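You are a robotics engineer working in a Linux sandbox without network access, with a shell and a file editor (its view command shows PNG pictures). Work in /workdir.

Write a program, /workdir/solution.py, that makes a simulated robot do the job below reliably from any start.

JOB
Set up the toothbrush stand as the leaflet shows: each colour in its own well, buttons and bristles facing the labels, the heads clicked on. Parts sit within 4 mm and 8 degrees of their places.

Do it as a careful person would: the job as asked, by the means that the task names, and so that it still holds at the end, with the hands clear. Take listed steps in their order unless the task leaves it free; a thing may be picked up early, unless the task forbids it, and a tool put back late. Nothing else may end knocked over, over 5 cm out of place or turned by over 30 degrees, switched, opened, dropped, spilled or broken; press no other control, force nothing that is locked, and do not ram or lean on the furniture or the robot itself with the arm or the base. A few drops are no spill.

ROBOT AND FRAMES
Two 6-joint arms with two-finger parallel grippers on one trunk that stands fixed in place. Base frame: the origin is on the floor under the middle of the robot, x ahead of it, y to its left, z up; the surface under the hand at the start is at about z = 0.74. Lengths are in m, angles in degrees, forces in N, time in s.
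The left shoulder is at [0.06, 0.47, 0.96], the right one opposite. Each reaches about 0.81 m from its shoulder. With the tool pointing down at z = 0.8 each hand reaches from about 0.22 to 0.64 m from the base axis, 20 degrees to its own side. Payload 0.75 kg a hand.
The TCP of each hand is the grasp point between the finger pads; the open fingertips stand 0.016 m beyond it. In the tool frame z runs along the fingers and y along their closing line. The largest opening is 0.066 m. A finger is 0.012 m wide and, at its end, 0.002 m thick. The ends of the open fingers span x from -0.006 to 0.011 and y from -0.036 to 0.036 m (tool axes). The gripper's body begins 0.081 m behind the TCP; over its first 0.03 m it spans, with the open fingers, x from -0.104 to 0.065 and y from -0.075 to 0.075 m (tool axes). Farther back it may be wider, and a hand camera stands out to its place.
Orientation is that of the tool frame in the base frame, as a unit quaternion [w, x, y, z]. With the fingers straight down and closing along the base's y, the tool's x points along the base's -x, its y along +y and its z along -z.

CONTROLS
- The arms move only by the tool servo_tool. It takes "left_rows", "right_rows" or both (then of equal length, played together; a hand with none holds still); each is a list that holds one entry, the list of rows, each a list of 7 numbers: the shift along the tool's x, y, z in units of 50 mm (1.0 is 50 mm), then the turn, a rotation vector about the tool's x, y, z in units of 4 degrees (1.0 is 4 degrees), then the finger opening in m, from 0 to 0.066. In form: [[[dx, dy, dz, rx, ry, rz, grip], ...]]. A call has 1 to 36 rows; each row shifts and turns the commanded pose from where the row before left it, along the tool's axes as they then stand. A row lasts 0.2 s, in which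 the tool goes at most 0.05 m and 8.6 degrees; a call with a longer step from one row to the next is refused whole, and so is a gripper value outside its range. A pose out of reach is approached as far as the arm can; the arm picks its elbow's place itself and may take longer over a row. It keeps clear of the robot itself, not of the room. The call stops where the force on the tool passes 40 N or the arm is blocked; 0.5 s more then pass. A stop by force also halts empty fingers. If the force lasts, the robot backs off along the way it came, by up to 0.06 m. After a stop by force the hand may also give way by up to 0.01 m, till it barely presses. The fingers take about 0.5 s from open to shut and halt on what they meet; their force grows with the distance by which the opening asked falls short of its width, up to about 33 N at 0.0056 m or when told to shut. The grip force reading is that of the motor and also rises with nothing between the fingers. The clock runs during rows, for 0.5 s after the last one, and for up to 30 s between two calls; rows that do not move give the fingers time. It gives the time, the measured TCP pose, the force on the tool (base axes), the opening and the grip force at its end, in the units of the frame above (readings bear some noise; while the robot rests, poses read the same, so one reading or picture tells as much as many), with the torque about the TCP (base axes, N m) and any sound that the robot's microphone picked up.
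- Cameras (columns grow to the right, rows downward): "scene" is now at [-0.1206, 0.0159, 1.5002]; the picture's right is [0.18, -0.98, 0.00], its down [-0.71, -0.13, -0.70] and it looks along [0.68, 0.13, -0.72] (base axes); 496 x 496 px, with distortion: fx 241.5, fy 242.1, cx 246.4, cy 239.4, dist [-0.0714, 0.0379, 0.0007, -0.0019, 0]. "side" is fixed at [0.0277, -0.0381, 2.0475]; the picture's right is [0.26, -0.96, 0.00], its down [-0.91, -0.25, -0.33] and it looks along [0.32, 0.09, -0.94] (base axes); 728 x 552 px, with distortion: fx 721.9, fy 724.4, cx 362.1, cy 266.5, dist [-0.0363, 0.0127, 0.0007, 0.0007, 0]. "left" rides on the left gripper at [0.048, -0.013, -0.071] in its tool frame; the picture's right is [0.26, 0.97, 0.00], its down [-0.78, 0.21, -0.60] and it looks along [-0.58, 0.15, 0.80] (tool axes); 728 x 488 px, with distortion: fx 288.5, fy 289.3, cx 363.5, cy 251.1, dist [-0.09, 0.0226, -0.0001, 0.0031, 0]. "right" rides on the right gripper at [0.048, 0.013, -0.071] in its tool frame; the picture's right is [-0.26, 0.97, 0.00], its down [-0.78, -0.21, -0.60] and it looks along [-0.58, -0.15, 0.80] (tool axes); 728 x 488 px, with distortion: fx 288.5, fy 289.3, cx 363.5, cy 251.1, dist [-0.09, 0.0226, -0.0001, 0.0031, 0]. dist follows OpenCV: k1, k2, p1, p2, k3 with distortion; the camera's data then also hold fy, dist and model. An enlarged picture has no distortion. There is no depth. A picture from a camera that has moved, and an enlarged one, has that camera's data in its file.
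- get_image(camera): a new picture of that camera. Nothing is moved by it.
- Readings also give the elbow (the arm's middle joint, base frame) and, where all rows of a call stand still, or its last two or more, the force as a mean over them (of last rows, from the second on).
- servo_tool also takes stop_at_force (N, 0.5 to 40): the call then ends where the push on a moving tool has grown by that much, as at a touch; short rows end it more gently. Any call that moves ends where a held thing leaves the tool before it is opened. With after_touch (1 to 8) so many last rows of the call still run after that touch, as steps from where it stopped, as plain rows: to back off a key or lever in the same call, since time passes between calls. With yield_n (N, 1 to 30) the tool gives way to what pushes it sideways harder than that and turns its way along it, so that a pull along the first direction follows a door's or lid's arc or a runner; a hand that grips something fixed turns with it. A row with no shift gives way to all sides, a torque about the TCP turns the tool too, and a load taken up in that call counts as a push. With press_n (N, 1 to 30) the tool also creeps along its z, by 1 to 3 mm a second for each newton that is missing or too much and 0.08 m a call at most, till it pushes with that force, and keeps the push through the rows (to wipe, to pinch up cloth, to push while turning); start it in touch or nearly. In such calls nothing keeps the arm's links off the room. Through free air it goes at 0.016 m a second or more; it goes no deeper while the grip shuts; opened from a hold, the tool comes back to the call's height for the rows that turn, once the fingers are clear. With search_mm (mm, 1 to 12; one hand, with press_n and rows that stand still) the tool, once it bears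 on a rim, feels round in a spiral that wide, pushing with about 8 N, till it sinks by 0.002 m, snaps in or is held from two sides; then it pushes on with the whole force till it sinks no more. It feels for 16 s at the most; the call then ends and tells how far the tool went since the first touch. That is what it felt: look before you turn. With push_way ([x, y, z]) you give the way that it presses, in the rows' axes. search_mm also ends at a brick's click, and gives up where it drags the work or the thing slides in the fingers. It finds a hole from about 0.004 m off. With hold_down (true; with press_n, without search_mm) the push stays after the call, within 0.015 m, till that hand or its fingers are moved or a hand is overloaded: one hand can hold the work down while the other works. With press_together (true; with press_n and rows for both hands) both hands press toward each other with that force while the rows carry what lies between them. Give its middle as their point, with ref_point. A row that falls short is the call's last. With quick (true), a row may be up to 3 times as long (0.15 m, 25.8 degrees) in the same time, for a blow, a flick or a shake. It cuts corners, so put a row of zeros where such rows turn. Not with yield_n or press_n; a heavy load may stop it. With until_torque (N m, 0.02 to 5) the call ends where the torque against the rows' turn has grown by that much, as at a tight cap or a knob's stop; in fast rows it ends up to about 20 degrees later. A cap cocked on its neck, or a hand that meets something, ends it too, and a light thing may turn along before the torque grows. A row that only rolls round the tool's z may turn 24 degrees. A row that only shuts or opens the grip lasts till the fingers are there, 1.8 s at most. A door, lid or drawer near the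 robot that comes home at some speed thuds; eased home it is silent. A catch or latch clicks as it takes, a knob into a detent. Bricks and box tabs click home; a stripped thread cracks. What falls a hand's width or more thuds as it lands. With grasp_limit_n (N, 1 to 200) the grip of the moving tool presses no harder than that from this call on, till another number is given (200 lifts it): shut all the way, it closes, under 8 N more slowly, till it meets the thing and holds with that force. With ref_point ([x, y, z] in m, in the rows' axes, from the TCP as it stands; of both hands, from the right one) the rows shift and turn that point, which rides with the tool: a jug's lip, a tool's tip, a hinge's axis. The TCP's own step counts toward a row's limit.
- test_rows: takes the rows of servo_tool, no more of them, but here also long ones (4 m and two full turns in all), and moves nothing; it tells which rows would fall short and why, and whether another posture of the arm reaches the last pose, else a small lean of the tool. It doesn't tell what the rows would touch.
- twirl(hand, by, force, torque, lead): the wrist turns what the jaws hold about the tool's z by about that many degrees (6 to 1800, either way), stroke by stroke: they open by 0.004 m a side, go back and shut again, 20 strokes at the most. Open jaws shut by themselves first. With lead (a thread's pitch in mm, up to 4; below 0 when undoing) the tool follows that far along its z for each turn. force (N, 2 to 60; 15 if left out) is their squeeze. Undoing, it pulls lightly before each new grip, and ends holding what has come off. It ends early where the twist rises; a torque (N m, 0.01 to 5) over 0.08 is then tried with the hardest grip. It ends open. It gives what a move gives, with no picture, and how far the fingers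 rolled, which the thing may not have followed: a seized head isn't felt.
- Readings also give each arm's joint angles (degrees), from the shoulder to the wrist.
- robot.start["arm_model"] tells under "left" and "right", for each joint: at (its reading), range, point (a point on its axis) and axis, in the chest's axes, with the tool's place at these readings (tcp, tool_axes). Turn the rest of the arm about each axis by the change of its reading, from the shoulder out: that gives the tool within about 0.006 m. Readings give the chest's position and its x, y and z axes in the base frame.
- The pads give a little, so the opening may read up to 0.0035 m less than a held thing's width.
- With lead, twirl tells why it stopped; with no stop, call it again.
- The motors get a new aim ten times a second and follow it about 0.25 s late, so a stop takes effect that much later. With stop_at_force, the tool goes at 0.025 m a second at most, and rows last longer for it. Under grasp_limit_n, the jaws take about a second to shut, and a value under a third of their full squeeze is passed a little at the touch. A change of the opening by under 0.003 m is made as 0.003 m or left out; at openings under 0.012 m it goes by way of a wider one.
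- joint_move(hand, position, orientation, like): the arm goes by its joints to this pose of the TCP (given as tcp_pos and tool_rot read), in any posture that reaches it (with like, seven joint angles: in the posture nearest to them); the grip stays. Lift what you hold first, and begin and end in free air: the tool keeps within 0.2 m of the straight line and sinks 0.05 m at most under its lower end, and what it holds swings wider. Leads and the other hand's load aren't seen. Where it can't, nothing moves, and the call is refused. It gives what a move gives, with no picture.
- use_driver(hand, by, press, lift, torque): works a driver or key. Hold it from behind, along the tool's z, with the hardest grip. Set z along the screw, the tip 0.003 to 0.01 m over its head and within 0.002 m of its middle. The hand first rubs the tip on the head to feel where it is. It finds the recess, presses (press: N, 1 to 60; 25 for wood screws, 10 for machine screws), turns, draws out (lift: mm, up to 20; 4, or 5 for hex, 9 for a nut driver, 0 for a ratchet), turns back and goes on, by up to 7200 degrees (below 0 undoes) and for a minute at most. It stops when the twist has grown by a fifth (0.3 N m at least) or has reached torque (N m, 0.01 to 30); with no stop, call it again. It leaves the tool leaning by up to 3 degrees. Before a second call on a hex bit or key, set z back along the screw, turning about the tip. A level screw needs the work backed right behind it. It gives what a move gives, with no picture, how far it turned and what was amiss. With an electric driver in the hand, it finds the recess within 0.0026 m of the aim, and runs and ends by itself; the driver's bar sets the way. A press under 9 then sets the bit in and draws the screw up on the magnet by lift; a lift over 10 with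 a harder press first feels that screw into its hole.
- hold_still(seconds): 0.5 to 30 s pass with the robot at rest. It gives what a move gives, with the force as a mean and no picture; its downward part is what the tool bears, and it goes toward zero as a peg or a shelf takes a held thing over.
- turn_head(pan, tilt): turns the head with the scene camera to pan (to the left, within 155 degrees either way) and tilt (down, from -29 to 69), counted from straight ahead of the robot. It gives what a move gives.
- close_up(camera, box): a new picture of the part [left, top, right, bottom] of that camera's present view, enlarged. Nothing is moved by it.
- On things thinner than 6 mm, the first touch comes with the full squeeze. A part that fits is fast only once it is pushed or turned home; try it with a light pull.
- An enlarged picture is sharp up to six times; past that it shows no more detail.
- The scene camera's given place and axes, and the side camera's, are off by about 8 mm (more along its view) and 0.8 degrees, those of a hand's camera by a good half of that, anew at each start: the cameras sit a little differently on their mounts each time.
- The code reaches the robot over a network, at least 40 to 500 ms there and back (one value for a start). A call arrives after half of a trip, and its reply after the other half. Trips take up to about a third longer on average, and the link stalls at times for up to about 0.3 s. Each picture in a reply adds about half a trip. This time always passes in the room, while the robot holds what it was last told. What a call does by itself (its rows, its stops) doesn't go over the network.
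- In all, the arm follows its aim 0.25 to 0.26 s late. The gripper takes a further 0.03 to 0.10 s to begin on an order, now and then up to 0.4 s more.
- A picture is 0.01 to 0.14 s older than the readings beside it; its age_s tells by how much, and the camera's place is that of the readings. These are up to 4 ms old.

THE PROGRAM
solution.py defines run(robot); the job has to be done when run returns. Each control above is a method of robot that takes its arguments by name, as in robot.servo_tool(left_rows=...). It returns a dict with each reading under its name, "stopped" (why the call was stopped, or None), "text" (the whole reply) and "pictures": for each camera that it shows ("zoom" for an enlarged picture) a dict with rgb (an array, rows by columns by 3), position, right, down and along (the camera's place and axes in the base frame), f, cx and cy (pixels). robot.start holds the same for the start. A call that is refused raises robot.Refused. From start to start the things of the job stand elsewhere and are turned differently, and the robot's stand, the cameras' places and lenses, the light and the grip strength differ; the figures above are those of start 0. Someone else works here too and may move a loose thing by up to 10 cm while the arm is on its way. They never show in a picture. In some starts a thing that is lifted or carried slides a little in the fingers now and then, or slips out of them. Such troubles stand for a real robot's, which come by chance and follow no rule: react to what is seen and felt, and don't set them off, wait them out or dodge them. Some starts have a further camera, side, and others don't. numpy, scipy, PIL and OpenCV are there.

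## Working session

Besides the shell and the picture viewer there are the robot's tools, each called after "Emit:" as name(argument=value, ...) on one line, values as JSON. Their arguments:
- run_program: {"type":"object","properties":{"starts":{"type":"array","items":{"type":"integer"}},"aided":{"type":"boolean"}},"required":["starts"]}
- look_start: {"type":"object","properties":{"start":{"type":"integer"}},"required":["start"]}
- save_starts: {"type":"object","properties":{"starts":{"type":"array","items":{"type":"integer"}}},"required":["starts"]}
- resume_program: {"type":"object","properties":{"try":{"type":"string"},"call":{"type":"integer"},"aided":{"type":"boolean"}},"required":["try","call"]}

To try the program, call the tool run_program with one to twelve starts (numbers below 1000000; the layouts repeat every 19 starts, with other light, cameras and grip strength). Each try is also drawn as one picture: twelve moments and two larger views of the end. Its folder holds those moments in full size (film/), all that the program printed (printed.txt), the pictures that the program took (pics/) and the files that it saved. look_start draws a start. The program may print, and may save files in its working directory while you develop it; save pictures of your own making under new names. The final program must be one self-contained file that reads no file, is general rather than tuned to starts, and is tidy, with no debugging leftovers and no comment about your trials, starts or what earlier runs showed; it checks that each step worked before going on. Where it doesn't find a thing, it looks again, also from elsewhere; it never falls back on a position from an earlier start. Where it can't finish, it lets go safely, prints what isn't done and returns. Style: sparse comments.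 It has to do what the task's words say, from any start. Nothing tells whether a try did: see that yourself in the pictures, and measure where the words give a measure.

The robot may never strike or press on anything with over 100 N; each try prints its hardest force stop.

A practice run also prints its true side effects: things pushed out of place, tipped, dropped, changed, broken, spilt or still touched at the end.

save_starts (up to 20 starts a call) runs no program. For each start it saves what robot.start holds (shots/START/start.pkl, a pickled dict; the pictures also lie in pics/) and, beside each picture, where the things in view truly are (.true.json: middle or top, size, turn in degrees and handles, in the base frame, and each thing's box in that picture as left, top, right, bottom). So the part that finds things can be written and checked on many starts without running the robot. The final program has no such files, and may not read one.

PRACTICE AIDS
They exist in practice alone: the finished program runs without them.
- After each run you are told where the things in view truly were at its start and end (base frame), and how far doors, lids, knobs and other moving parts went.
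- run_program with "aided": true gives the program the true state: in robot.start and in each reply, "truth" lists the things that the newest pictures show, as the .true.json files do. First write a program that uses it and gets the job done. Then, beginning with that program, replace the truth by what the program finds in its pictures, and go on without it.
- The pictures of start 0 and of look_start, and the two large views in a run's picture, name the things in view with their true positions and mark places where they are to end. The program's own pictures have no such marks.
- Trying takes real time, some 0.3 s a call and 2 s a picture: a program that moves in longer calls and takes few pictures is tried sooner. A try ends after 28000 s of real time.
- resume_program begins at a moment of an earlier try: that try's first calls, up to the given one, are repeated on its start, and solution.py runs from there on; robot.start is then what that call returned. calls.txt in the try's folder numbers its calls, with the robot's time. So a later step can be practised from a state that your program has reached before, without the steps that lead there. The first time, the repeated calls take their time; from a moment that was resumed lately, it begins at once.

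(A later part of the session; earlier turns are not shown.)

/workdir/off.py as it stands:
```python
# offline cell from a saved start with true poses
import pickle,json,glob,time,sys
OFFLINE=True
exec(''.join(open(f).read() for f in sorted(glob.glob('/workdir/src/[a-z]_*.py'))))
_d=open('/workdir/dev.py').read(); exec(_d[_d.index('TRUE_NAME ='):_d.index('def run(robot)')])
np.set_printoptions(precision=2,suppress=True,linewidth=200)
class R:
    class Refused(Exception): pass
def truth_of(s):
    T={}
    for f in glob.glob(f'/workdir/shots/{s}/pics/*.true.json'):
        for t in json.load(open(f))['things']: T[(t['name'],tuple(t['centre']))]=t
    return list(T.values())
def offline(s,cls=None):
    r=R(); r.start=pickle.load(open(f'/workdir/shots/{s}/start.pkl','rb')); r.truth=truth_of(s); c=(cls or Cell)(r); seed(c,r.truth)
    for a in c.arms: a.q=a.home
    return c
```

Emit:
run_program(starts=[105,106,107,108,109,110,111,112,113,114,115,116], aided=true)

```text
start 105: the program ran to its end; ended at 2407 s after 955 calls; force stops 0; side effects: none; picture: runs/032_start105/film.png
truly, at the start (base frame, m): toothbrush stand middle [0.345, 0.227, 0.753], turned -62.0 degrees; pink brush handle middle [0.4, 0.383, 0.831], turned -59.0 degrees; pink ring middle [0.5, 0.556, 0.744], turned 86.0 degrees; brush hood middle [0.362, -0.146, 0.785], turned 178.0 degrees; blue brush handle middle [0.467, 0.481, 0.831], turned -102.0 degrees; blue ring middle [0.416, 0.072, 0.744], turned -66.0 degrees; brush hood middle [0.57, 0.055, 0.785], turned -51.0 degrees; green brush handle middle [0.547, 0.363, 0.831], turned -61.0 degrees; green ring middle [0.506, 0.293, 0.744], turned 3.0 degrees; brush hood middle [0.519, -0.078, 0.785], turned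 -126.0 degrees; sand timer middle [0.629, -0.147, 0.781], turned -62.0 degrees; brush head middle [0.446, 0.008, 0.786], turned -109.0 degrees; brush head middle [0.432, -0.034, 0.786], turned -109.0 degrees; brush head middle [0.418, -0.077, 0.786], turned -109.0 degrees; peg block middle [0.433, -0.035, 0.75], turned -109.0 degrees; toothbrush stand leaflet middle [0.739, 0.174, 0.873], turned -82.0 degrees
truly, at the end (base frame, m): toothbrush stand middle [0.345, 0.227, 0.753], turned -62.0 degrees; pink brush handle middle [0.312, 0.298, 0.837], turned -60.0 degrees; pink ring middle [0.312, 0.298, 0.9], turned 178.0 degrees; brush hood middle [0.362, -0.146, 0.785], turned 178.0 degrees; blue brush handle middle [0.336, 0.252, 0.837], turned -60.0 degrees; blue ring middle [0.336, 0.252, 0.9], turned -56.0 degrees; brush hood middle [0.57, 0.055, 0.785], turned -51.0 degrees; green brush handle middle [0.36, 0.206, 0.837], turned -62.0 degrees; green ring middle [0.36, 0.206, 0.9], turned -13.0 degrees; brush hood middle [0.519, -0.078, 0.785], turned -126.0 degrees; sand timer middle [0.385, 0.16, 0.791], turned 151.0 degrees; brush head middle [0.468, 0.042, 0.754], turned -32.0 degrees; brush head middle [0.335, 0.252, 0.941], turned -64.0 degrees; brush head middle [0.31, 0.298, 0.941], turned -63.0 degrees
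l 754 pic 174
Setback: the head is not where it was
  LOSE head call 769 pic 181
Setback: the head is not where it was
  LOSE head call 782 pic 187
Setback: the head is not where it was
  LOSE head call 797 pic 194
Setback: the head is not where it was
  LOSE head call 810 pic 200
Setback: the head is not where it was
  LOSE head call 821 pic 206
Setback: the head is not where it was
  LOSE head call 836 pic 213
Setback: the head is not where it was
  LOSE head call 853 pic 220
Setback: the head is not where it was
  LOSE head call 866 pic 226
Setback: the head is not where it was
  LOSE head call 877 pic 232
Setback: the head is not where it was
  LOSE head call 888 pic 238
Setback: the head is not where it was
  LOSE head call 903 pic 245
Setback: the head is not where it was
  LOSE head call 916 pic 251
Setback: the head is not where it was
  LOSE head call 931 pic 258
Setback: the head is not where it was
  LOSE head call 948 pic 265
          but=[part], floor=CRUISE)
  File "solution.py", line 1197, in peer
    self.travel(arm, q)
    ~~~~~~~~~~~^^^^^^^^
  File "solution.py", line 1151, in travel
    if not any(arm.follow(self.route(arm, q), 0.03 if arm.part else 0.042) for _ in range(2)):
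           ~~~^^^^^^^^^^^^^^^^^^^^^^^^^^^^^^^^^^^^^^^^^^^^^^^^^^^^^^^^^^^^^^^^^^^^^^^^^^^^^^^
  File "solution.py", line 1151, in <genexpr>
    if not any(arm.follow(self.route(arm, q), 0.03 if arm.part else 0.042) for _ in range(2)):
               ~~~~~~~~~~^^^^^^^^^^^^^^^^^^^^^^^^^^^^^^^^^^^^^^^^^^^^^^^^^
  File "solution.py", line 896, in follow
    return self.send(aims, **options)
           ~~~~~~~~~^^^^^^^^^^^^^^^^^
  File "solution.py", line 856, in send
    if not self.drive("servo_tool", **{self.side + "_rows": [rows[first:first + 36]]}, **options):
           ~~~~~~~~~~^^^^^^^^^^^^^^^^^^^^^^^^^^^^^^^^^^^^^^^^^^^^^^^^^^^^^^^^^^^^^^^^^^^^^^^^^^^^
  File "solution.py", line 2213, in dev_drive
    try: return _drive(self, control, **k)
                ~~~~~~^^^^^^^^^^^^^^^^^^^^
  File "solution.py", line 861, in drive
    stopped = self.cell.call(control, **arguments)["stopped"]
              ~~~~~~~~~~~~~~^^^^^^^^^^^^^^^^^^^^^^
  File "solution.py", line 1009, in call
    reply = getattr(self.robot, control)(**arguments)
  File "solution.py", line 2261, in f
    if time.time() - T_BEGIN > 5400: raise SystemExit('watchdog')
                                     ^^^^^^^^^^^^^^^^^^^^^^^^^^^^
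SystemExit: watchdog

real 5503 cpu 3474 calls 955 pics 271 sim 2405

start 106: the program ran to its end; ended at 2113 s after 1155 calls; force stops 0; side effects: none; picture: runs/032_start106/film.png
truly, at the start (base frame, m): toothbrush stand middle [0.385, 0.136, 0.753], turned -103.0 degrees; pink brush handle middle [0.469, 0.434, 0.831], turned -111.0 degrees; pink ring middle [0.525, 0.176, 0.744], turned 28.0 degrees; brush hood middle [0.317, -0.143, 0.785], turned 107.0 degrees; blue brush handle middle [0.482, 0.515, 0.831], turned -123.0 degrees; blue ring middle [0.481, 0.06, 0.744], turned 2.0 degrees; brush hood middle [0.598, 0.136, 0.785], turned 29.0 degrees; green brush handle middle [0.507, 0.272, 0.831], turned -79.0 degrees; green ring middle [0.535, 0.386, 0.744], turned -111.0 degrees; brush hood middle [0.601, -0.042, 0.785], turned 89.0 degrees; sand timer middle [0.488, 0.118, 0.781], turned -110.0 degrees; brush head middle [0.471, -0.036, 0.786], turned -108.0 degrees; brush head middle [0.457, -0.079, 0.786], turned -108.0 degrees; brush head middle [0.443, -0.122, 0.786], turned -108.0 degrees; peg block middle [0.458, -0.08, 0.75], turned -108.0 degrees; toothbrush stand leaflet middle [0.781, 0.198, 0.873], turned -93.0 degrees
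truly, at the end (base frame, m): toothbrush stand middle [0.385, 0.136, 0.753], turned -103.0 degrees; pink brush handle middle [0.406, 0.211, 0.837], turned -104.0 degrees; pink ring middle [0.406, 0.211, 0.9], turned 20.0 degrees; brush hood middle [0.406, 0.211, 0.941], turned 135.0 degrees; blue brush handle middle [0.395, 0.16, 0.837], turned -103.0 degrees; blue ring middle [0.394, 0.16, 0.9], turned 159.0 degrees; brush hood middle [0.395, 0.16, 0.941], turned 126.0 degrees; green brush handle middle [0.383, 0.11, 0.837], turned -103.0 degrees; green ring middle [0.383, 0.11, 0.9], turned -178.0 degrees; brush hood middle [0.383, 0.111, 0.941], turned 94.0 degrees; sand timer middle [0.372, 0.059, 0.791], turned -123.0 degrees; brush head middle [0.394, 0.161, 0.941], turned -104.0 degrees; brush head middle [0.382, 0.11, 0.941], turned -105.0 degrees; brush head middle [0.405, 0.211, 0.941], turned -102.0 degrees
  DROP pink handle way call 128
Setback: the pink handle is not where it was
  LOSE pink handle call 132 pic 34
Setback: the pink handle does not show its button
Setback: the green ring is not where it was
  LOSE green ring call 546 pic 111
Setback: no way for the left arm
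  DROP head way call 625
Setback: the head is not where it was
  LOSE head call 629 pic 129
Setback: the head is too close to something
Setback: the head is too close to something
Setback: the head is too close to something
Setback: the head is too close to something
Setback: the head is too close to something
Setback: the head is too close to something
Setback: the head is too close to something
Setback: the head is too close to something
Setback: the head is too close to something
Done.
real 2335 cpu 420 calls 1155 pics 233 sim 2113

start 107: the program ran to its end; ended at 719 s after 336 calls; force stops 0; side effects: tb timer on the floor; picture: runs/032_start107/film.png
truly, at the start (base frame, m): toothbrush stand middle [0.43, 0.112, 0.753], turned 165.0 degrees; pink brush handle middle [0.407, 0.302, 0.831], turned -58.0 degrees; pink ring middle [0.22, 0.261, 0.744], turned 77.0 degrees; brush hood middle [0.518, -0.109, 0.785], turned -18.0 degrees; blue brush handle middle [0.545, 0.329, 0.831], turned -110.0 degrees; blue ring middle [0.293, -0.017, 0.744], turned -122.0 degrees; brush hood middle [0.374, -0.129, 0.785], turned 0.0 degrees; green brush handle middle [0.408, 0.228, 0.831], turned -81.0 degrees; green ring middle [0.257, 0.208, 0.744], turned 13.0 degrees; brush hood middle [0.52, -0.246, 0.785], turned -93.0 degrees; sand timer middle [0.243, -0.025, 0.781], turned -68.0 degrees; brush head middle [0.443, -0.037, 0.786], turned -99.0 degrees; brush head middle [0.436, -0.082, 0.786], turned -99.0 degrees; brush head middle [0.429, -0.126, 0.786], turned -99.0 degrees; peg block middle [0.437, -0.082, 0.75], turned -99.0 degrees; toothbrush stand leaflet middle [0.693, 0.066, 0.873], turned -87.0 degrees
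truly, at the end (base frame, m): toothbrush stand middle [0.43, 0.112, 0.753], turned 165.0 degrees; pink brush handle middle [0.407, 0.302, 0.831], turned -58.0 degrees; pink ring middle [0.22, 0.261, 0.744], turned 77.0 degrees; brush hood middle [0.518, -0.109, 0.785], turned -18.0 degrees; blue brush handle middle [0.545, 0.329, 0.831], turned -110.0 degrees; blue ring middle [0.293, -0.017, 0.744], turned -122.0 degrees; brush hood middle [0.374, -0.129, 0.785], turned 0.0 degrees; green brush handle middle [0.408, 0.228, 0.831], turned -81.0 degrees; green ring middle [0.257, 0.208, 0.744], turned 13.0 degrees; brush hood middle [0.52, -0.246, 0.785], turned -93.0 degrees; sand timer middle [0.66, -0.591, 0.012], turned 110.0 degrees; brush head middle [0.443, -0.037, 0.786], turned -99.0 degrees; brush head middle [0.436, -0.082, 0.786], turned -99.0 degrees; brush head middle [0.429, -0.126, 0.786], turned -99.0 degrees
  DROP timer way call 79
Setback: the timer is not where it was
  LOSE timer call 83 pic 24
Setback: no timer was found
Setback: no timer was found
Setback: no timer was found
Not done: timer on the stand, pink handle on the stand, blue handle on the stand, green handle on the stand, pink ring on the pink handle, blue ring on the blue handle, green ring on the green handle, head on the pink handle, head on the blue handle, head on the green handle, hood on the pink handle, hood on the blue handle, hood on the green handle
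real 660 cpu 99 calls 336 pics 94 sim 719

start 108: the program ran to its end; ended at 1691 s after 1017 calls; force stops 0; side effects: none; picture: runs/032_start108/film.png
truly, at the start (base frame, m): toothbrush stand middle [0.532, 0.112, 0.753], turned -70.0 degrees; pink brush handle middle [0.567, 0.366, 0.831], turned -50.0 degrees; pink ring middle [0.429, 0.281, 0.744], turned -106.0 degrees; brush hood middle [0.453, -0.229, 0.785], turned -3.0 degrees; blue brush handle middle [0.568, 0.482, 0.831], turned -75.0 degrees; blue ring middle [0.362, 0.303, 0.744], turned 4.0 degrees; brush hood middle [0.267, 0.238, 0.785], turned 35.0 degrees; green brush handle middle [0.424, 0.331, 0.831], turned -113.0 degrees; green ring middle [0.353, 0.48, 0.744], turned 77.0 degrees; brush hood middle [0.424, -0.051, 0.785], turned -128.0 degrees; sand timer middle [0.351, 0.084, 0.781], turned 138.0 degrees; brush head middle [0.311, -0.022, 0.786], turned -116.0 degrees; brush head middle [0.291, -0.062, 0.786], turned -116.0 degrees; brush head middle [0.271, -0.102, 0.786], turned -116.0 degrees; peg block middle [0.292, -0.062, 0.75], turned -116.0 degrees; toothbrush stand leaflet middle [0.731, 0.081, 0.873], turned -88.0 degrees
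truly, at the end (base frame, m): toothbrush stand middle [0.532, 0.112, 0.753], turned -70.0 degrees; pink brush handle middle [0.51, 0.187, 0.837], turned -70.0 degrees; pink ring middle [0.51, 0.187, 0.9], turned 30.0 degrees; brush hood middle [0.51, 0.187, 0.941], turned -106.0 degrees; blue brush handle middle [0.527, 0.138, 0.837], turned -69.0 degrees; blue ring middle [0.527, 0.138, 0.9], turned 136.0 degrees; brush hood middle [0.527, 0.138, 0.941], turned 160.0 degrees; green brush handle middle [0.544, 0.089, 0.837], turned -70.0 degrees; green ring middle [0.545, 0.089, 0.9], turned 164.0 degrees; brush hood middle [0.545, 0.088, 0.941], turned -123.0 degrees; sand timer middle [0.562, 0.04, 0.791], turned -69.0 degrees; brush head middle [0.543, 0.088, 0.941], turned -69.0 degrees; brush head middle [0.526, 0.137, 0.941], turned -71.0 degrees; brush head middle [0.509, 0.187, 0.941], turned -69.0 degrees
  DROP green handle high call 132
Setback: the green handle is not where it was
  LOSE green handle call 136 pic 33
  DROP head lift call 617
Done.
real 1641 cpu 199 calls 1017 pics 187 sim 1691

start 109: the program ran to its end; ended at 1741 s after 1052 calls; force stops 0; side effects: none; picture: runs/032_start109/film.png
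truly, at the start (base frame, m): toothbrush stand middle [0.413, 0.12, 0.753], turned 169.0 degrees; pink brush handle middle [0.409, 0.317, 0.831], turned -106.0 degrees; pink ring middle [0.594, 0.47, 0.744], turned -153.0 degrees; brush hood middle [0.548, 0.288, 0.785], turned -91.0 degrees; blue brush handle middle [0.357, 0.386, 0.831], turned -89.0 degrees; blue ring middle [0.481, -0.042, 0.744], turned -145.0 degrees; brush hood middle [0.469, 0.23, 0.785], turned -134.0 degrees; green brush handle middle [0.474, 0.293, 0.831], turned -108.0 degrees; green ring middle [0.44, 0.466, 0.744], turned -54.0 degrees; brush hood middle [0.455, 0.013, 0.785], turned 67.0 degrees; sand timer middle [0.555, -0.144, 0.781], turned 121.0 degrees; brush head middle [0.34, -0.075, 0.786], turned -52.0 degrees; brush head middle [0.367, -0.11, 0.786], turned -52.0 degrees; brush head middle [0.395, -0.146, 0.786], turned -52.0 degrees; peg block middle [0.368, -0.11, 0.75], turned -52.0 degrees; toothbrush stand leaflet middle [0.745, 0.112, 0.873], turned -96.0 degrees
truly, at the end (base frame, m): toothbrush stand middle [0.413, 0.12, 0.753], turned 169.0 degrees; pink brush handle middle [0.489, 0.101, 0.837], turned 168.0 degrees; pink ring middle [0.489, 0.101, 0.9], turned 173.0 degrees; brush hood middle [0.386, 0.121, 0.941], turned -117.0 degrees; blue brush handle middle [0.438, 0.111, 0.837], turned 169.0 degrees; blue ring middle [0.438, 0.112, 0.9], turned 170.0 degrees; brush hood middle [0.489, 0.101, 0.941], turned -3.0 degrees; green brush handle middle [0.387, 0.122, 0.837], turned 163.0 degrees; green ring middle [0.387, 0.122, 0.9], turned 130.0 degrees; brush hood middle [0.437, 0.111, 0.941], turned 22.0 degrees; sand timer middle [0.336, 0.132,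 0.791], turned 149.0 degrees; brush head middle [0.489, 0.102, 0.941], turned 167.0 degrees; brush head middle [0.438, 0.112, 0.941], turned 169.0 degrees; brush head middle [0.387, 0.123, 0.941], turned 169.0 degrees
  LOSE hood call 33 pic 12
Setback: the green ring is not where it was
  LOSE green ring call 427 pic 87
  DROP head high call 506
Setback: the head is not where it was
  LOSE head call 510 pic 104
  DROP hood way call 799
Setback: the hood is not where it was
  LOSE hood call 803 pic 155
Done.
real 1719 cpu 213 calls 1052 pics 201 sim 1741

start 110: the program ran to its end; ended at 1924 s after 1040 calls; force stops 0; side effects: none; picture: runs/032_start110/film.png
truly, at the start (base frame, m): toothbrush stand middle [0.413, 0.211, 0.753], turned -74.0 degrees; pink brush handle middle [0.642, 0.279, 0.831], turned -65.0 degrees; pink ring middle [0.529, 0.269, 0.744], turned 177.0 degrees; brush hood middle [0.473, 0.048, 0.785], turned 7.0 degrees; blue brush handle middle [0.666, 0.338, 0.831], turned -108.0 degrees; blue ring middle [0.42, 0.061, 0.744], turned -59.0 degrees; brush hood middle [0.488, -0.139, 0.785], turned 41.0 degrees; green brush handle middle [0.574, 0.115, 0.831], turned -69.0 degrees; green ring middle [0.302, 0.295, 0.744], turned 39.0 degrees; brush hood middle [0.441, -0.215, 0.785], turned 145.0 degrees; sand timer middle [0.574, -0.165, 0.781], turned -145.0 degrees; brush head middle [0.292, -0.042, 0.786], turned -50.0 degrees; brush head middle [0.321, -0.076, 0.786], turned -50.0 degrees; brush head middle [0.349, -0.111, 0.786], turned -50.0 degrees; peg block middle [0.321, -0.076, 0.75], turned -50.0 degrees
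truly, at the end (base frame, m): toothbrush stand middle [0.413, 0.211, 0.753], turned -74.0 degrees; pink brush handle middle [0.395, 0.287, 0.837], turned -73.0 degrees; pink ring middle [0.395, 0.287, 0.9], turned 169.0 degrees; brush hood middle [0.424, 0.187, 0.941], turned -1.0 degrees; blue brush handle middle [0.41, 0.237, 0.837], turned -74.0 degrees; blue ring middle [0.41, 0.237, 0.9], turned -141.0 degrees; brush hood middle [0.395, 0.287, 0.941], turned -14.0 degrees; green brush handle middle [0.424, 0.187, 0.837], turned -74.0 degrees; green ring middle [0.424, 0.188, 0.9], turned 155.0 degrees; brush hood middle [0.41, 0.237, 0.941], turned 11.0 degrees; sand timer middle [0.439, 0.137, 0.791], turned 166.0 degrees; brush head middle [0.394, 0.287, 0.941], turned -80.0 degrees; brush head middle [0.423, 0.187, 0.941], turned -73.0 degrees; brush head middle [0.409, 0.237, 0.941], turned -73.0 degrees
  DROP blue ring way call 344
Setback: the blue ring is not where it was
  LOSE blue ring call 348 pic 66
  DROP head way call 550
Setback: the head is not where it was
  LOSE head call 554 pic 105
Setback: the head is too close to something
Done.
real 2232 cpu 371 calls 1040 pics 193 sim 1923

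start 111: the program ran to its end; ended at 1018 s after 452 calls; force stops 0; side effects: none; picture: runs/032_start111/film.png
truly, at the start (base frame, m): toothbrush stand middle [0.489, -0.099, 0.753], turned 122.0 degrees; pink brush handle middle [0.553, 0.226, 0.831], turned -105.0 degrees; pink ring middle [0.421, 0.373, 0.744], turned 133.0 degrees; brush hood middle [0.465, 0.14, 0.785], turned -87.0 degrees; blue brush handle middle [0.511, 0.341, 0.831], turned -133.0 degrees; blue ring middle [0.363, 0.336, 0.744], turned 97.0 degrees; brush hood middle [0.527, 0.13, 0.785], turned 87.0 degrees; green brush handle middle [0.382, 0.19, 0.831], turned -48.0 degrees; green ring middle [0.347, 0.49, 0.744], turned 172.0 degrees; brush hood middle [0.33, -0.18, 0.785], turned 18.0 degrees; sand timer middle [0.451, 0.199, 0.781], turned -47.0 degrees; brush head middle [0.262, -0.016, 0.786], turned -82.0 degrees; brush head middle [0.269, -0.06, 0.786], turned -82.0 degrees; brush head middle [0.275, -0.105, 0.786], turned -82.0 degrees; peg block middle [0.27, -0.06, 0.75], turned -82.0 degrees; toothbrush stand leaflet middle [0.707, 0.084, 0.873], turned -91.0 degrees
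truly, at the end (base frame, m): toothbrush stand middle [0.489, -0.099, 0.753], turned 122.0 degrees; pink brush handle middle [0.553, 0.226, 0.831], turned -105.0 degrees; pink ring middle [0.421, 0.373, 0.744], turned 133.0 degrees; brush hood middle [0.465, 0.14, 0.785], turned -87.0 degrees; blue brush handle middle [0.511, 0.341, 0.831], turned -133.0 degrees; blue ring middle [0.363, 0.336, 0.744], turned 97.0 degrees; brush hood middle [0.527, 0.13, 0.785], turned 87.0 degrees; green brush handle middle [0.366, -0.095, 0.831], turned 72.0 degrees; green ring middle [0.347, 0.49, 0.744], turned 172.0 degrees; brush hood middle [0.33, -0.18, 0.785], turned 18.0 degrees; sand timer middle [0.398, 0.165, 0.752], turned -50.0 degrees; brush head middle [0.262, -0.016, 0.786], turned -82.0 degrees; brush head middle [0.269, -0.06, 0.786], turned -82.0 degrees; brush head middle [0.275, -0.105, 0.786], turned -82.0 degrees
  DROP timer high call 72
Setback: the timer is not where it was
  LOSE timer call 76 pic 23
Setback: the timer is too close to something
Setback: the timer is too close to something
Setback: the timer is too close to something
Setback: the timer is too close to something
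Setback: the timer is too close to something
Setback: the timer is too close to something
Setback: the timer is too close to something
Setback: the timer is too close to something
Setback: the timer is too close to something
Setback: the timer is too close to something
Setback: the timer is too close to something
Setback: the timer is too close to something
Setback: the timer is too close to something
Setback: the timer is too close to something
Setback: the timer is too close to something
Setback: the timer is too close to something
Setback: the timer is too close to something
Setback: the timer is too close to something
Setback: the timer is too close to something
Setback: the timer is too close to something
Setback: the timer is too close to something
Setback: the timer is too close to something
Setback: the timer is too close to something
Setback: the timer is too close to something
Not done: timer on the stand, pink handle on the stand, blue handle on the stand, green handle on the stand, pink ring on the pink handle, blue ring on the blue handle, green ring on the green handle, head on the pink handle, head on the blue handle, head on the green handle, hood on the pink handle, hood on the blue handle, hood on the green handle
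real 792 cpu 78 calls 452 pics 108 sim 1018

start 112: the program ran to its end; ended at 1843 s after 809 calls; force stops 0; side effects: none; picture: runs/032_start112/film.png
truly, at the start (base frame, m): toothbrush stand middle [0.468, 0.236, 0.753], turned 21.0 degrees; pink brush handle middle [0.537, 0.461, 0.831], turned -41.0 degrees; pink ring middle [0.414, 0.48, 0.744], turned -15.0 degrees; brush hood middle [0.561, -0.02, 0.785], turned -12.0 degrees; blue brush handle middle [0.469, 0.498, 0.831], turned -121.0 degrees; blue ring middle [0.344, 0.511, 0.744], turned 51.0 degrees; brush hood middle [0.323, 0.008, 0.785], turned -3.0 degrees; green brush handle middle [0.398, 0.422, 0.831], turned -95.0 degrees; green ring middle [0.306, 0.124, 0.744], turned -56.0 degrees; brush hood middle [0.272, -0.05, 0.785], turned -44.0 degrees; sand timer middle [0.401, -0.07, 0.781], turned 16.0 degrees; brush head middle [0.458, 0.074, 0.786], turned -85.0 degrees; brush head middle [0.462, 0.029, 0.786], turned -85.0 degrees; brush head middle [0.466, -0.016, 0.786], turned -85.0 degrees; peg block middle [0.463, 0.029, 0.75], turned -85.0 degrees
truly, at the end (base frame, m): toothbrush stand middle [0.468, 0.236, 0.753], turned 21.0 degrees; pink brush handle middle [0.393, 0.213, 0.837], turned 21.0 degrees; pink ring middle [0.393, 0.213, 0.9], turned 76.0 degrees; brush hood middle [0.617, 0.037, 0.754], turned -45.0 degrees; blue brush handle middle [0.442, 0.231, 0.837], turned 23.0 degrees; blue ring middle [0.442, 0.231, 0.9], turned 4.0 degrees; brush hood middle [0.323, 0.008, 0.785], turned -3.0 degrees; green brush handle middle [0.49, 0.25, 0.837], turned 22.0 degrees; green ring middle [0.49, 0.249, 0.9], turned -32.0 degrees;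 brush hood middle [0.272, -0.05, 0.785], turned -44.0 degrees; sand timer middle [0.539, 0.268, 0.791], turned 62.0 degrees; brush head middle [0.499, 0.077, 0.747], turned -179.0 degrees; brush head middle [0.491, 0.249, 0.941], turned 20.0 degrees; brush head middle [0.442, 0.23, 0.941], turned 21.0 degrees
  LOSE blue handle call 51 pic 18
  DROP head way call 497
Setback: the head is not where it was
  LOSE head call 501 pic 99
  DROP hood high call 639
Setback: the hood is not where it was
  LOSE hood call 643 pic 125
Setback: the head cannot be gripped
Setback: the head cannot be gripped
Setback: the head cannot be gripped
Setback: the head cannot be gripped
Setback: the head cannot be gripped
Setback: the head cannot be gripped
Setback: the head cannot be gripped
Setback: the head cannot be gripped
Setback: the head cannot be gripped
Setback: the head cannot be gripped
Setback: the head cannot be gripped
Setback: the head cannot be gripped
Setback: the head cannot be gripped
Setback: the head cannot be gripped
Setback: the head cannot be gripped
Setback: the head cannot be gripped
Setback: the head cannot be gripped
Setback: the head cannot be gripped
Setback: the head cannot be gripped
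Setback: the head cannot be gripped
Setback: the head cannot be gripped
Setback: the head cannot be gripped
Setback: the head cannot be gripped
Not done: head on the pink handle, hood on the pink handle, hood on the blue handle, hood on the green handle
real 1993 cpu 402 calls 809 pics 175 sim 1843

start 113: the program ran to its end; ended at 894 s after 402 calls; force stops 0; side effects: none; picture: runs/032_start113/film.png
truly, at the start (base frame, m): toothbrush stand middle [0.379, 0.085, 0.753], turned -88.0 degrees; pink brush handle middle [0.36, 0.315, 0.831], turned -61.0 degrees; pink ring middle [0.502, 0.473, 0.744], turned -80.0 degrees; brush hood middle [0.58, 0.157, 0.785], turned 51.0 degrees; blue brush handle middle [0.483, 0.34, 0.831], turned -128.0 degrees; blue ring middle [0.477, 0.283, 0.744], turned -124.0 degrees; brush hood middle [0.28, 0.056, 0.785], turned -51.0 degrees; green brush handle middle [0.493, 0.191, 0.831], turned -101.0 degrees; green ring middle [0.551, 0.281, 0.744], turned 125.0 degrees; brush hood middle [0.509, 0.11, 0.785], turned 128.0 degrees; sand timer middle [0.541, -0.181, 0.781], turned -78.0 degrees; brush head middle [0.42, -0.09, 0.786], turned -126.0 degrees; brush head middle [0.394, -0.127, 0.786], turned -126.0 degrees; brush head middle [0.368, -0.163, 0.786], turned -126.0 degrees; peg block middle [0.395, -0.127, 0.75], turned -126.0 degrees; toothbrush stand leaflet middle [0.748, 0.185, 0.873], turned -95.0 degrees
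truly, at the end (base frame, m): toothbrush stand middle [0.379, 0.085, 0.753], turned -88.0 degrees; pink brush handle middle [0.36, 0.315, 0.831], turned -61.0 degrees; pink ring middle [0.502, 0.473, 0.744], turned -80.0 degrees; brush hood middle [0.58, 0.157, 0.785], turned 51.0 degrees; blue brush handle middle [0.634, 0.247, 0.754], turned 4.0 degrees; blue ring middle [0.477, 0.283, 0.744], turned -124.0 degrees; brush hood middle [0.28, 0.056, 0.785], turned -51.0 degrees; green brush handle middle [0.493, 0.191, 0.831], turned -101.0 degrees; green ring middle [0.411, 0.42, 0.744], turned 4.0 degrees; brush hood middle [0.509, 0.11, 0.785], turned 128.0 degrees; sand timer middle [0.386, 0.008, 0.791], turned -55.0 degrees; brush head middle [0.42, -0.09, 0.786], turned -126.0 degrees; brush head middle [0.394, -0.127, 0.786], turned -126.0 degrees; brush head middle [0.368, -0.163, 0.786], turned -126.0 degrees
  DROP blue handle way call 136
Setback: the blue handle is not where it was
  LOSE blue handle call 140 pic 35
  DROP green ring high call 169
Setback: the green ring is not where it was
  LOSE green ring call 173 pic 42
Setback: the blue handle is not where it was
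  LOSE blue handle call 185 pic 47
Setback: the blue handle cannot be gripped
Setback: the blue handle cannot be gripped
Setback: the blue handle cannot be gripped
Setback: the blue handle cannot be gripped
Setback: the blue handle cannot be gripped
Setback: the blue handle cannot be gripped
Setback: the blue handle cannot be gripped
Setback: the blue handle cannot be gripped
Setback: the blue handle is not where it was
  LOSE blue handle call 308 pic 78
Setback: the blue handle cannot be gripped
Setback: the blue handle cannot be gripped
Setback: the blue handle cannot be gripped
Setback: the blue handle cannot be gripped
Setback: the blue handle cannot be gripped
Setback: the blue handle cannot be gripped
Setback: the blue handle cannot be gripped
Setback: the blue handle cannot be gripped
Setback: the blue handle cannot be gripped
Setback: the blue handle cannot be gripped
Setback: the blue handle cannot be gripped
Setback: the blue handle cannot be gripped
Setback: the blue handle cannot be gripped
Not done: pink handle on the stand, blue handle on the stand, green handle on the stand, pink ring on the pink handle, blue ring on the blue handle, green ring on the green handle, head on the pink handle, head on the blue handle, head on the green handle, hood on the pink handle, hood on the blue handle, hood on the green handle
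real 879 cpu 176 calls 402 pics 108 sim 894

start 114: the program ran to its end; ended at 1600 s after 973 calls; force stops 0; side effects: none; picture: runs/032_start114/film.png
truly, at the start (base frame, m): toothbrush stand middle [0.361, 0.069, 0.753], turned -67.0 degrees; pink brush handle middle [0.576, 0.253, 0.831], turned -60.0 degrees; pink ring middle [0.482, 0.138, 0.744], turned -134.0 degrees; brush hood middle [0.602, -0.142, 0.785], turned -1.0 degrees; blue brush handle middle [0.357, 0.442, 0.831], turned -138.0 degrees; blue ring middle [0.511, 0.052, 0.744], turned 4.0 degrees; brush hood middle [0.443, -0.1, 0.785], turned -41.0 degrees; green brush handle middle [0.364, 0.325, 0.831], turned -55.0 degrees; green ring middle [0.508, 0.189, 0.744], turned -84.0 degrees; brush hood middle [0.513, -0.231, 0.785], turned -9.0 degrees; sand timer middle [0.486, -0.011, 0.781], turned 127.0 degrees; brush head middle [0.308, -0.129, 0.786], turned -68.0 degrees; brush head middle [0.325, -0.171, 0.786], turned -68.0 degrees; brush head middle [0.341, -0.213, 0.786], turned -68.0 degrees; peg block middle [0.326, -0.171, 0.75], turned -68.0 degrees; toothbrush stand leaflet middle [0.744, 0.161, 0.873], turned -93.0 degrees
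truly, at the end (base frame, m): toothbrush stand middle [0.361, 0.069, 0.753], turned -67.0 degrees; pink brush handle middle [0.335, 0.142, 0.837], turned -66.0 degrees; pink ring middle [0.335, 0.142, 0.9], turned -145.0 degrees; brush hood middle [0.376, 0.047, 0.941], turned 28.0 degrees; blue brush handle middle [0.355, 0.095, 0.837], turned -67.0 degrees; blue ring middle [0.354, 0.095, 0.9], turned -10.0 degrees; brush hood middle [0.355, 0.095, 0.941], turned -69.0 degrees; green brush handle middle [0.376, 0.047, 0.837], turned -66.0 degrees; green ring middle [0.376, 0.047, 0.9], turned -102.0 degrees; brush hood middle [0.335, 0.142, 0.941], turned 119.0 degrees; sand timer middle [0.396, -0.001, 0.791], turned 134.0 degrees; brush head middle [0.334, 0.142, 0.941], turned -66.0 degrees; brush head middle [0.375, 0.046, 0.941], turned -68.0 degrees; brush head middle [0.354, 0.094, 0.941], turned -67.0 degrees
  DROP pink ring lift call 353
Setback: the pink ring is not where it was
  LOSE pink ring call 356 pic 71
Setback: the pink ring is not where it was
  LOSE pink ring call 366 pic 76
  DROP head high call 567
Setback: the head is not where it was
  LOSE head call 571 pic 115
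Done.
real 1567 cpu 179 calls 973 pics 190 sim 1600

start 115: the program ran to its end; ended at 761 s after 385 calls; force stops 0; side effects: none; picture: runs/032_start115/film.png
truly, at the start (base frame, m): toothbrush stand middle [0.424, 0.095, 0.753], turned -94.0 degrees; pink brush handle middle [0.475, 0.341, 0.831], turned -94.0 degrees; pink ring middle [0.426, 0.372, 0.744], turned -40.0 degrees; brush hood middle [0.574, -0.213, 0.785], turned -47.0 degrees; blue brush handle middle [0.531, 0.306, 0.831], turned -98.0 degrees; blue ring middle [0.513, 0.174, 0.744], turned 17.0 degrees; brush hood middle [0.255, -0.1, 0.785], turned 2.0 degrees; green brush handle middle [0.619, 0.202, 0.831], turned -84.0 degrees; green ring middle [0.395, 0.476, 0.744], turned 94.0 degrees; brush hood middle [0.543, -0.032, 0.785], turned -81.0 degrees; sand timer middle [0.342, 0.136, 0.781], turned -153.0 degrees; brush head middle [0.363, -0.088, 0.786], turned -76.0 degrees; brush head middle [0.374, -0.132, 0.786], turned -76.0 degrees; brush head middle [0.385, -0.175, 0.786], turned -76.0 degrees; peg block middle [0.375, -0.132, 0.75], turned -76.0 degrees
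truly, at the end (base frame, m): toothbrush stand middle [0.424, 0.095, 0.753], turned -94.0 degrees; pink brush handle middle [0.475, 0.341, 0.831], turned -94.0 degrees; pink ring middle [0.426, 0.372, 0.744], turned -40.0 degrees; brush hood middle [0.574, -0.213, 0.785], turned -47.0 degrees; blue brush handle middle [0.531, 0.306, 0.831], turned -98.0 degrees; blue ring middle [0.513, 0.174, 0.744], turned 17.0 degrees; brush hood middle [0.255, -0.1, 0.785], turned 2.0 degrees; green brush handle middle [0.619, 0.202, 0.831], turned -84.0 degrees; green ring middle [0.395, 0.476, 0.744], turned 94.0 degrees; brush hood middle [0.543, -0.032, 0.785], turned -81.0 degrees; sand timer middle [0.311, 0.196, 0.752], turned -151.0 degrees; brush head middle [0.363, -0.088, 0.786], turned -76.0 degrees; brush head middle [0.374, -0.132, 0.786], turned -76.0 degrees; brush head middle [0.385, -0.175, 0.786], turned -76.0 degrees
  DROP timer high call 75
Setback: the timer is not where it was
  LOSE timer call 79 pic 24
Setback: the timer is too close to something
Setback: the timer is too close to something
Setback: the timer is too close to something
Setback: the timer is too close to something
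Setback: the timer is too close to something
Setback: the timer is too close to something
Setback: the timer is too close to something
Setback: the timer is too close to something
Setback: the timer is too close to something
Setback: the timer is too close to something
Setback: the timer is too close to something
Setback: the timer is too close to something
Setback: the timer is too close to something
Setback: the timer is too close to something
Setback: the timer is too close to something
Setback: the timer is too close to something
Setback: the timer is too close to something
Setback: the timer is too close to something
Setback: the timer is too close to something
Setback: the timer is too close to something
Setback: the timer is too close to something
Setback: the timer is too close to something
Setback: the timer is too close to something
Setback: the timer is too close to something
Not done: timer on the stand, pink handle on the stand, blue handle on the stand, green handle on the stand, pink ring on the pink handle, blue ring on the blue handle, green ring on the green handle, head on the pink handle, head on the blue handle, head on the green handle, hood on the pink handle, hood on the blue handle, hood on the green handle
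real 644 cpu 61 calls 385 pics 100 sim 761

start 116: the program ran to its end; ended at 2071 s after 1188 calls; force stops 0; side effects: none; picture: runs/032_start116/film.png
truly, at the start (base frame, m): toothbrush stand middle [0.5, 0.169, 0.753], turned 112.0 degrees; pink brush handle middle [0.635, 0.349, 0.831], turned -82.0 degrees; pink ring middle [0.588, 0.364, 0.744], turned -148.0 degrees; brush hood middle [0.301, 0.164, 0.785], turned 172.0 degrees; blue brush handle middle [0.479, 0.342, 0.831], turned -73.0 degrees; blue ring middle [0.357, 0.115, 0.744], turned 2.0 degrees; brush hood middle [0.301, 0.087, 0.785], turned -68.0 degrees; green brush handle middle [0.637, 0.234, 0.831], turned -74.0 degrees; green ring middle [0.267, 0.291, 0.744], turned 121.0 degrees; brush hood middle [0.583, -0.2, 0.785], turned 164.0 degrees; sand timer middle [0.497, -0.232, 0.781], turned 128.0 degrees; brush head middle [0.502, -0.008, 0.786], turned -93.0 degrees; brush head middle [0.5, -0.053, 0.786], turned -93.0 degrees; brush head middle [0.497, -0.098, 0.786], turned -93.0 degrees; peg block middle [0.501, -0.053, 0.75], turned -93.0 degrees
truly, at the end (base frame, m): toothbrush stand middle [0.5, 0.169, 0.753], turned 112.0 degrees; pink brush handle middle [0.525, 0.095, 0.837], turned 111.0 degrees; pink ring middle [0.525, 0.094, 0.9], turned 176.0 degrees; brush hood middle [0.505, 0.143, 0.941], turned 35.0 degrees; blue brush handle middle [0.505, 0.143, 0.837], turned 113.0 degrees; blue ring middle [0.505, 0.143, 0.9], turned 160.0 degrees; brush hood middle [0.525, 0.094, 0.941], turned 158.0 degrees; green brush handle middle [0.486, 0.191, 0.837], turned 111.0 degrees; green ring middle [0.486, 0.191, 0.9], turned 17.0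 degrees; brush hood middle [0.486, 0.19, 0.941], turned 91.0 degrees; sand timer middle [0.467, 0.24, 0.791], turned -40.0 degrees; brush head middle [0.487, 0.192, 0.941], turned 112.0 degrees; brush head middle [0.506, 0.143, 0.941], turned 113.0 degrees; brush head middle [0.526, 0.095, 0.941], turned 112.0 degrees
  DROP pink handle high call 173
Setback: the pink handle is not where it was
  LOSE pink handle call 177 pic 42
Setback: the pink handle faces another way
  DROP hood high call 948
Setback: the hood is not where it was
  LOSE hood call 952 pic 176
Done.
real 1904 cpu 210 calls 1188 pics 221 sim 2071
```

```bash
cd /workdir
for s in 106 108 109 110 114 116 111 115; do echo "== $s"; grep "DROP\|LYING\|TURN\|    f .*lean 9\|    f .*lean 8" runs/032_start$s/log.txt | sed 's/  */ /g' | cut -c1-100 | awk '{k=$1 $2 $3 $4 $5; if (k!=p) print; p=k}' | head -12; done; grep "green handle" runs/032_start109/log.txt | sed 's/  */ /g' | cut -c1-100 | awk '/PUT/{f=1} f' | head -24
```

```text
== 106
 DROP pink handle way call 128
 f 36 scene pink handle: q0.97 n152 at [436.8 344.7 754. ] lean 90 true[ 73.8 51.7 20. -90.2] 8s
TAKE pink handle left tilt 75 cost 8.6 call 138 t 261 RELAY LYING 
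 DROP head way call 625
 f 131 scene head: q1.00 n105 at [446.8 35.9 747. ] lean 91 true[31.6 22.4 11. 0.4] 155s
TAKE head left tilt -90 cost 3.9 call 744 t 1378 RELAY LYING TURN
TAKE head left tilt 60 cost 1.6 call 793 t 1474 LYING 
TAKE head left tilt 75 cost 6.5 call 804 t 1498 LYING 
TAKE head left tilt 55 cost 9.7 call 815 t 1520 LYING 
TAKE head left tilt 75 cost 14.3 call 826 t 1544 LYING 
TAKE head left tilt 55 cost 18.2 call 837 t 1566 LYING 
TAKE head left tilt 75 cost 23.8 call 848 t 1590 LYING 
== 108
 DROP green handle high call 132
 f 35 scene green handle: q0.96 n145 at [383.5 345.3 753.9] lean 91 true[ 74.5 -25.7 14.9 91.5] 7s
TAKE green handle left tilt -105 cost 0.6 call 142 t 249 RELAY LYING TURN
 DROP head lift call 617
== 109
 DROP head high call 506
 DROP hood way call 799
 f 160 left hood: q0.93 n86 at [515.5 215.7 754.1] lean 89 true[40.5 19.7 18.1 0. ] 1s
TAKE hood left tilt -105 cost 1.0 call 944 t 1564 RELAY LYING TURN
TAKE hood left tilt 50 cost 0.8 call 992 t 1654 LYING 
== 110
 DROP blue ring way call 344
 DROP head way call 550
 f 107 scene head: q0.96 n102 at [395.6 52.6 746.9] lean 91 true[ -7.5 33.1 7.9 -86.5] 171s
TAKE head left tilt 90 cost 4.2 call 674 t 1259 RELAY LYING TURN
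TAKE head left tilt 55 cost 0.8 call 723 t 1359 LYING 
TAKE head left tilt 75 cost 4.6 call 734 t 1379 LYING 
== 114
 DROP pink ring lift call 353
 f 73 scene pink ring: q1.00 n28 at [486.1 130. 751.5] lean 90 true[-6.9 -2. 11.5 -0. ] 2s
TAKE pink ring left tilt 75 cost 4.5 call 362 t 639 LYING 
 DROP head high call 567
== 116
 DROP pink handle high call 173
 f 44 scene pink handle: q0.91 n137 at [658.3 320.1 753.9] lean 87 true[69.3 62.1 18.9 94.1] 6s
TAKE pink handle left tilt 75 cost 8.5 call 183 t 329 RELAY LYING 
 DROP hood high call 948
== 111
 DROP timer high call 72
 f 25 scene timer: q0.90 n90 at [433.3 184.9 751.9] lean 91 true[35.3 19.9 14.9 0. ] 3s
TAKE timer left tilt 55 cost 1.9 call 141 t 286 LYING 
TAKE timer right tilt 50 cost 1.9 call 154 t 316 LYING 
TAKE timer left tilt 65 cost 7.1 call 167 t 348 LYING 
TAKE timer right tilt 50 cost 9.0 call 180 t 377 LYING 
TAKE timer left tilt 50 cost 11.5 call 193 t 410 LYING 
TAKE timer left tilt 75 cost 13.8 call 206 t 439 LYING 
TAKE timer right tilt 50 cost 16.1 call 219 t 468 LYING 
TAKE timer left tilt 50 cost 19.0 call 232 t 501 LYING 
TAKE timer left tilt 75 cost 21.5 call 245 t 531 LYING 
TAKE timer right tilt 50 cost 23.1 call 258 t 559 LYING 
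== 115
 DROP timer high call 75
 f 26 scene timer: q0.71 n104 at [327.1 162.2 752. ] lean 90 true[ 16.1 -33.8 12. 0. ] 3s
TAKE timer left tilt 60 cost 8.4 call 85 t 156 LYING 
TAKE timer left tilt 55 cost 11.9 call 98 t 187 LYING 
TAKE timer left tilt 75 cost 15.0 call 111 t 215 LYING 
TAKE timer left tilt 50 cost 19.9 call 124 t 241 LYING 
TAKE timer left tilt 75 cost 23.4 call 136 t 265 LYING 
TAKE timer left tilt 50 cost 28.4 call 149 t 290 LYING 
TAKE timer left tilt 75 cost 31.8 call 161 t 314 LYING 
TAKE timer left tilt 50 cost 36.9 call 174 t 340 LYING 
TAKE timer left tilt 75 cost 40.3 call 186 t 364 LYING 
TAKE timer left tilt 50 cost 45.5 call 199 t 389 LYING 
 PUT green handle [-0.3 0.2 0.4 -0.1 0. 0.2] askew -0.0 true[-1.9 2.4 0.3 4.2] 
 m 95 left green handle: q0.84 s2 n124 LOOSE1 d0.1 true[-1.6 1.8 0.4 4.2]
 m 96 right green handle: q0.82 s2 n51 d0.1 true[-1.6 1.9 0.4 4.2]
 m 97 left green handle: q0.86 s2 n113 LOOSE1 d0.1 true[-1.6 1.9 0.3 4.2]
 m 98 right green handle: q0.85 s5 n55 LOOSE1 d0.0 true[-1.6 1.9 0.3 4.2]
 m 100 left green handle: q0.80 s4 n71 LOOSE1 d0.1 true[-1.6 2. 0.4 4.2]
 m 101 right green handle: q0.84 s2 n43 LOOSE1 d0.0 true[-1.6 1.9 0.4 4.2]
 m 130 right green handle: q0.93 s1 n40 d0.1 true[-1.6 2. 0.3 4.2]
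 m 131 left green handle: q0.94 s2 n34 d0.1 true[-1.5 2.1 0.2 4.2]
 m 133 right green handle: q1.00 s2 n16 d0.1 true[-1.5 1.1 0.2 5.2]
 m 194 right green handle: q0.89 s0 n28 LOOSE1 d0.0 true[-1.6 0.2 0.1 4.7]
 m 196 right green handle: q0.90 s0 n40 d0.0 true[-1.7 0.4 0.1 4.7]
 m 198 left green handle: q0.88 s0 n16 d0.1 true[-1.8 0.5 0.1 5.7]
 m 199 right green handle: q0.74 s4 n23 LOOSE1 d0.1 true[-1.9 0.6 0.2 5.7]
```

```bash
cd /workdir && cat st.py; ls runs/032_start115/state* runs/032_start112/state* runs/032_start113/state* | sed 's/.*start//; s/\/state/:/; s/.pkl//' | tr '\n' ' '
```

```text
exec(open('/workdir/off.py').read())
_d=open('/workdir/dev.py').read(); exec(_d[_d.index('class Saver'):_d.index('class Spy')])
def load(path):
    r=R(); return restore(path,r)
def picture_files(run):
    return sorted((f[:-4] for f in glob.glob(f'/workdir/runs/{run}/pics/*_zoom.png')), key=lambda f: int(f.split('/')[-1].split('_')[0]))
def picture_calls(run):
    return [int(l.split()[0]) for l in open(f'/workdir/runs/{run}/calls.txt') if 'close_up' in l]
def picture_data(f):
    d=json.load(open(f+'.json')); d['rgb']=cv2.imread(f+'.png')[...,::-1]; return d
112:0068 112:0116 112:0176 112:0235 112:0291 112:0349 112:0411 112:0473 112:0501 112:0558 112:0613 112:0643 112:0655 112:0662 112:0669 112:0676 112:0683 112:0690 112:0697 112:0704 112:0711 112:0718 112:0725 112:0732 112:0739 112:0746 112:0753 112:0760 112:0767 112:0774 112:0781 112:0788 112:0795 112:0802 113:0061 113:0106 113:0140 113:0173 113:0185 113:0240 113:0252 113:0259 113:0266 113:0273 113:0280 113:0287 113:0294 113:0301 113:0308 113:0318 113:0325 113:0332 113:0339 113:0346 113:0353 113:0360 113:0367 113:0374 113:0381 113:0388 113:0395 115:0061 115:0079 115:0094 115:0107 115:0120 115:0133 115:0145 115:0158 115:0170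 115:0183 115:0195 115:0208 115:0220 115:0233 115:0245 115:0258 115:0270 115:0283 115:0295 115:0308 115:0320 115:0333 115:0345 115:0358 115:0370 
```

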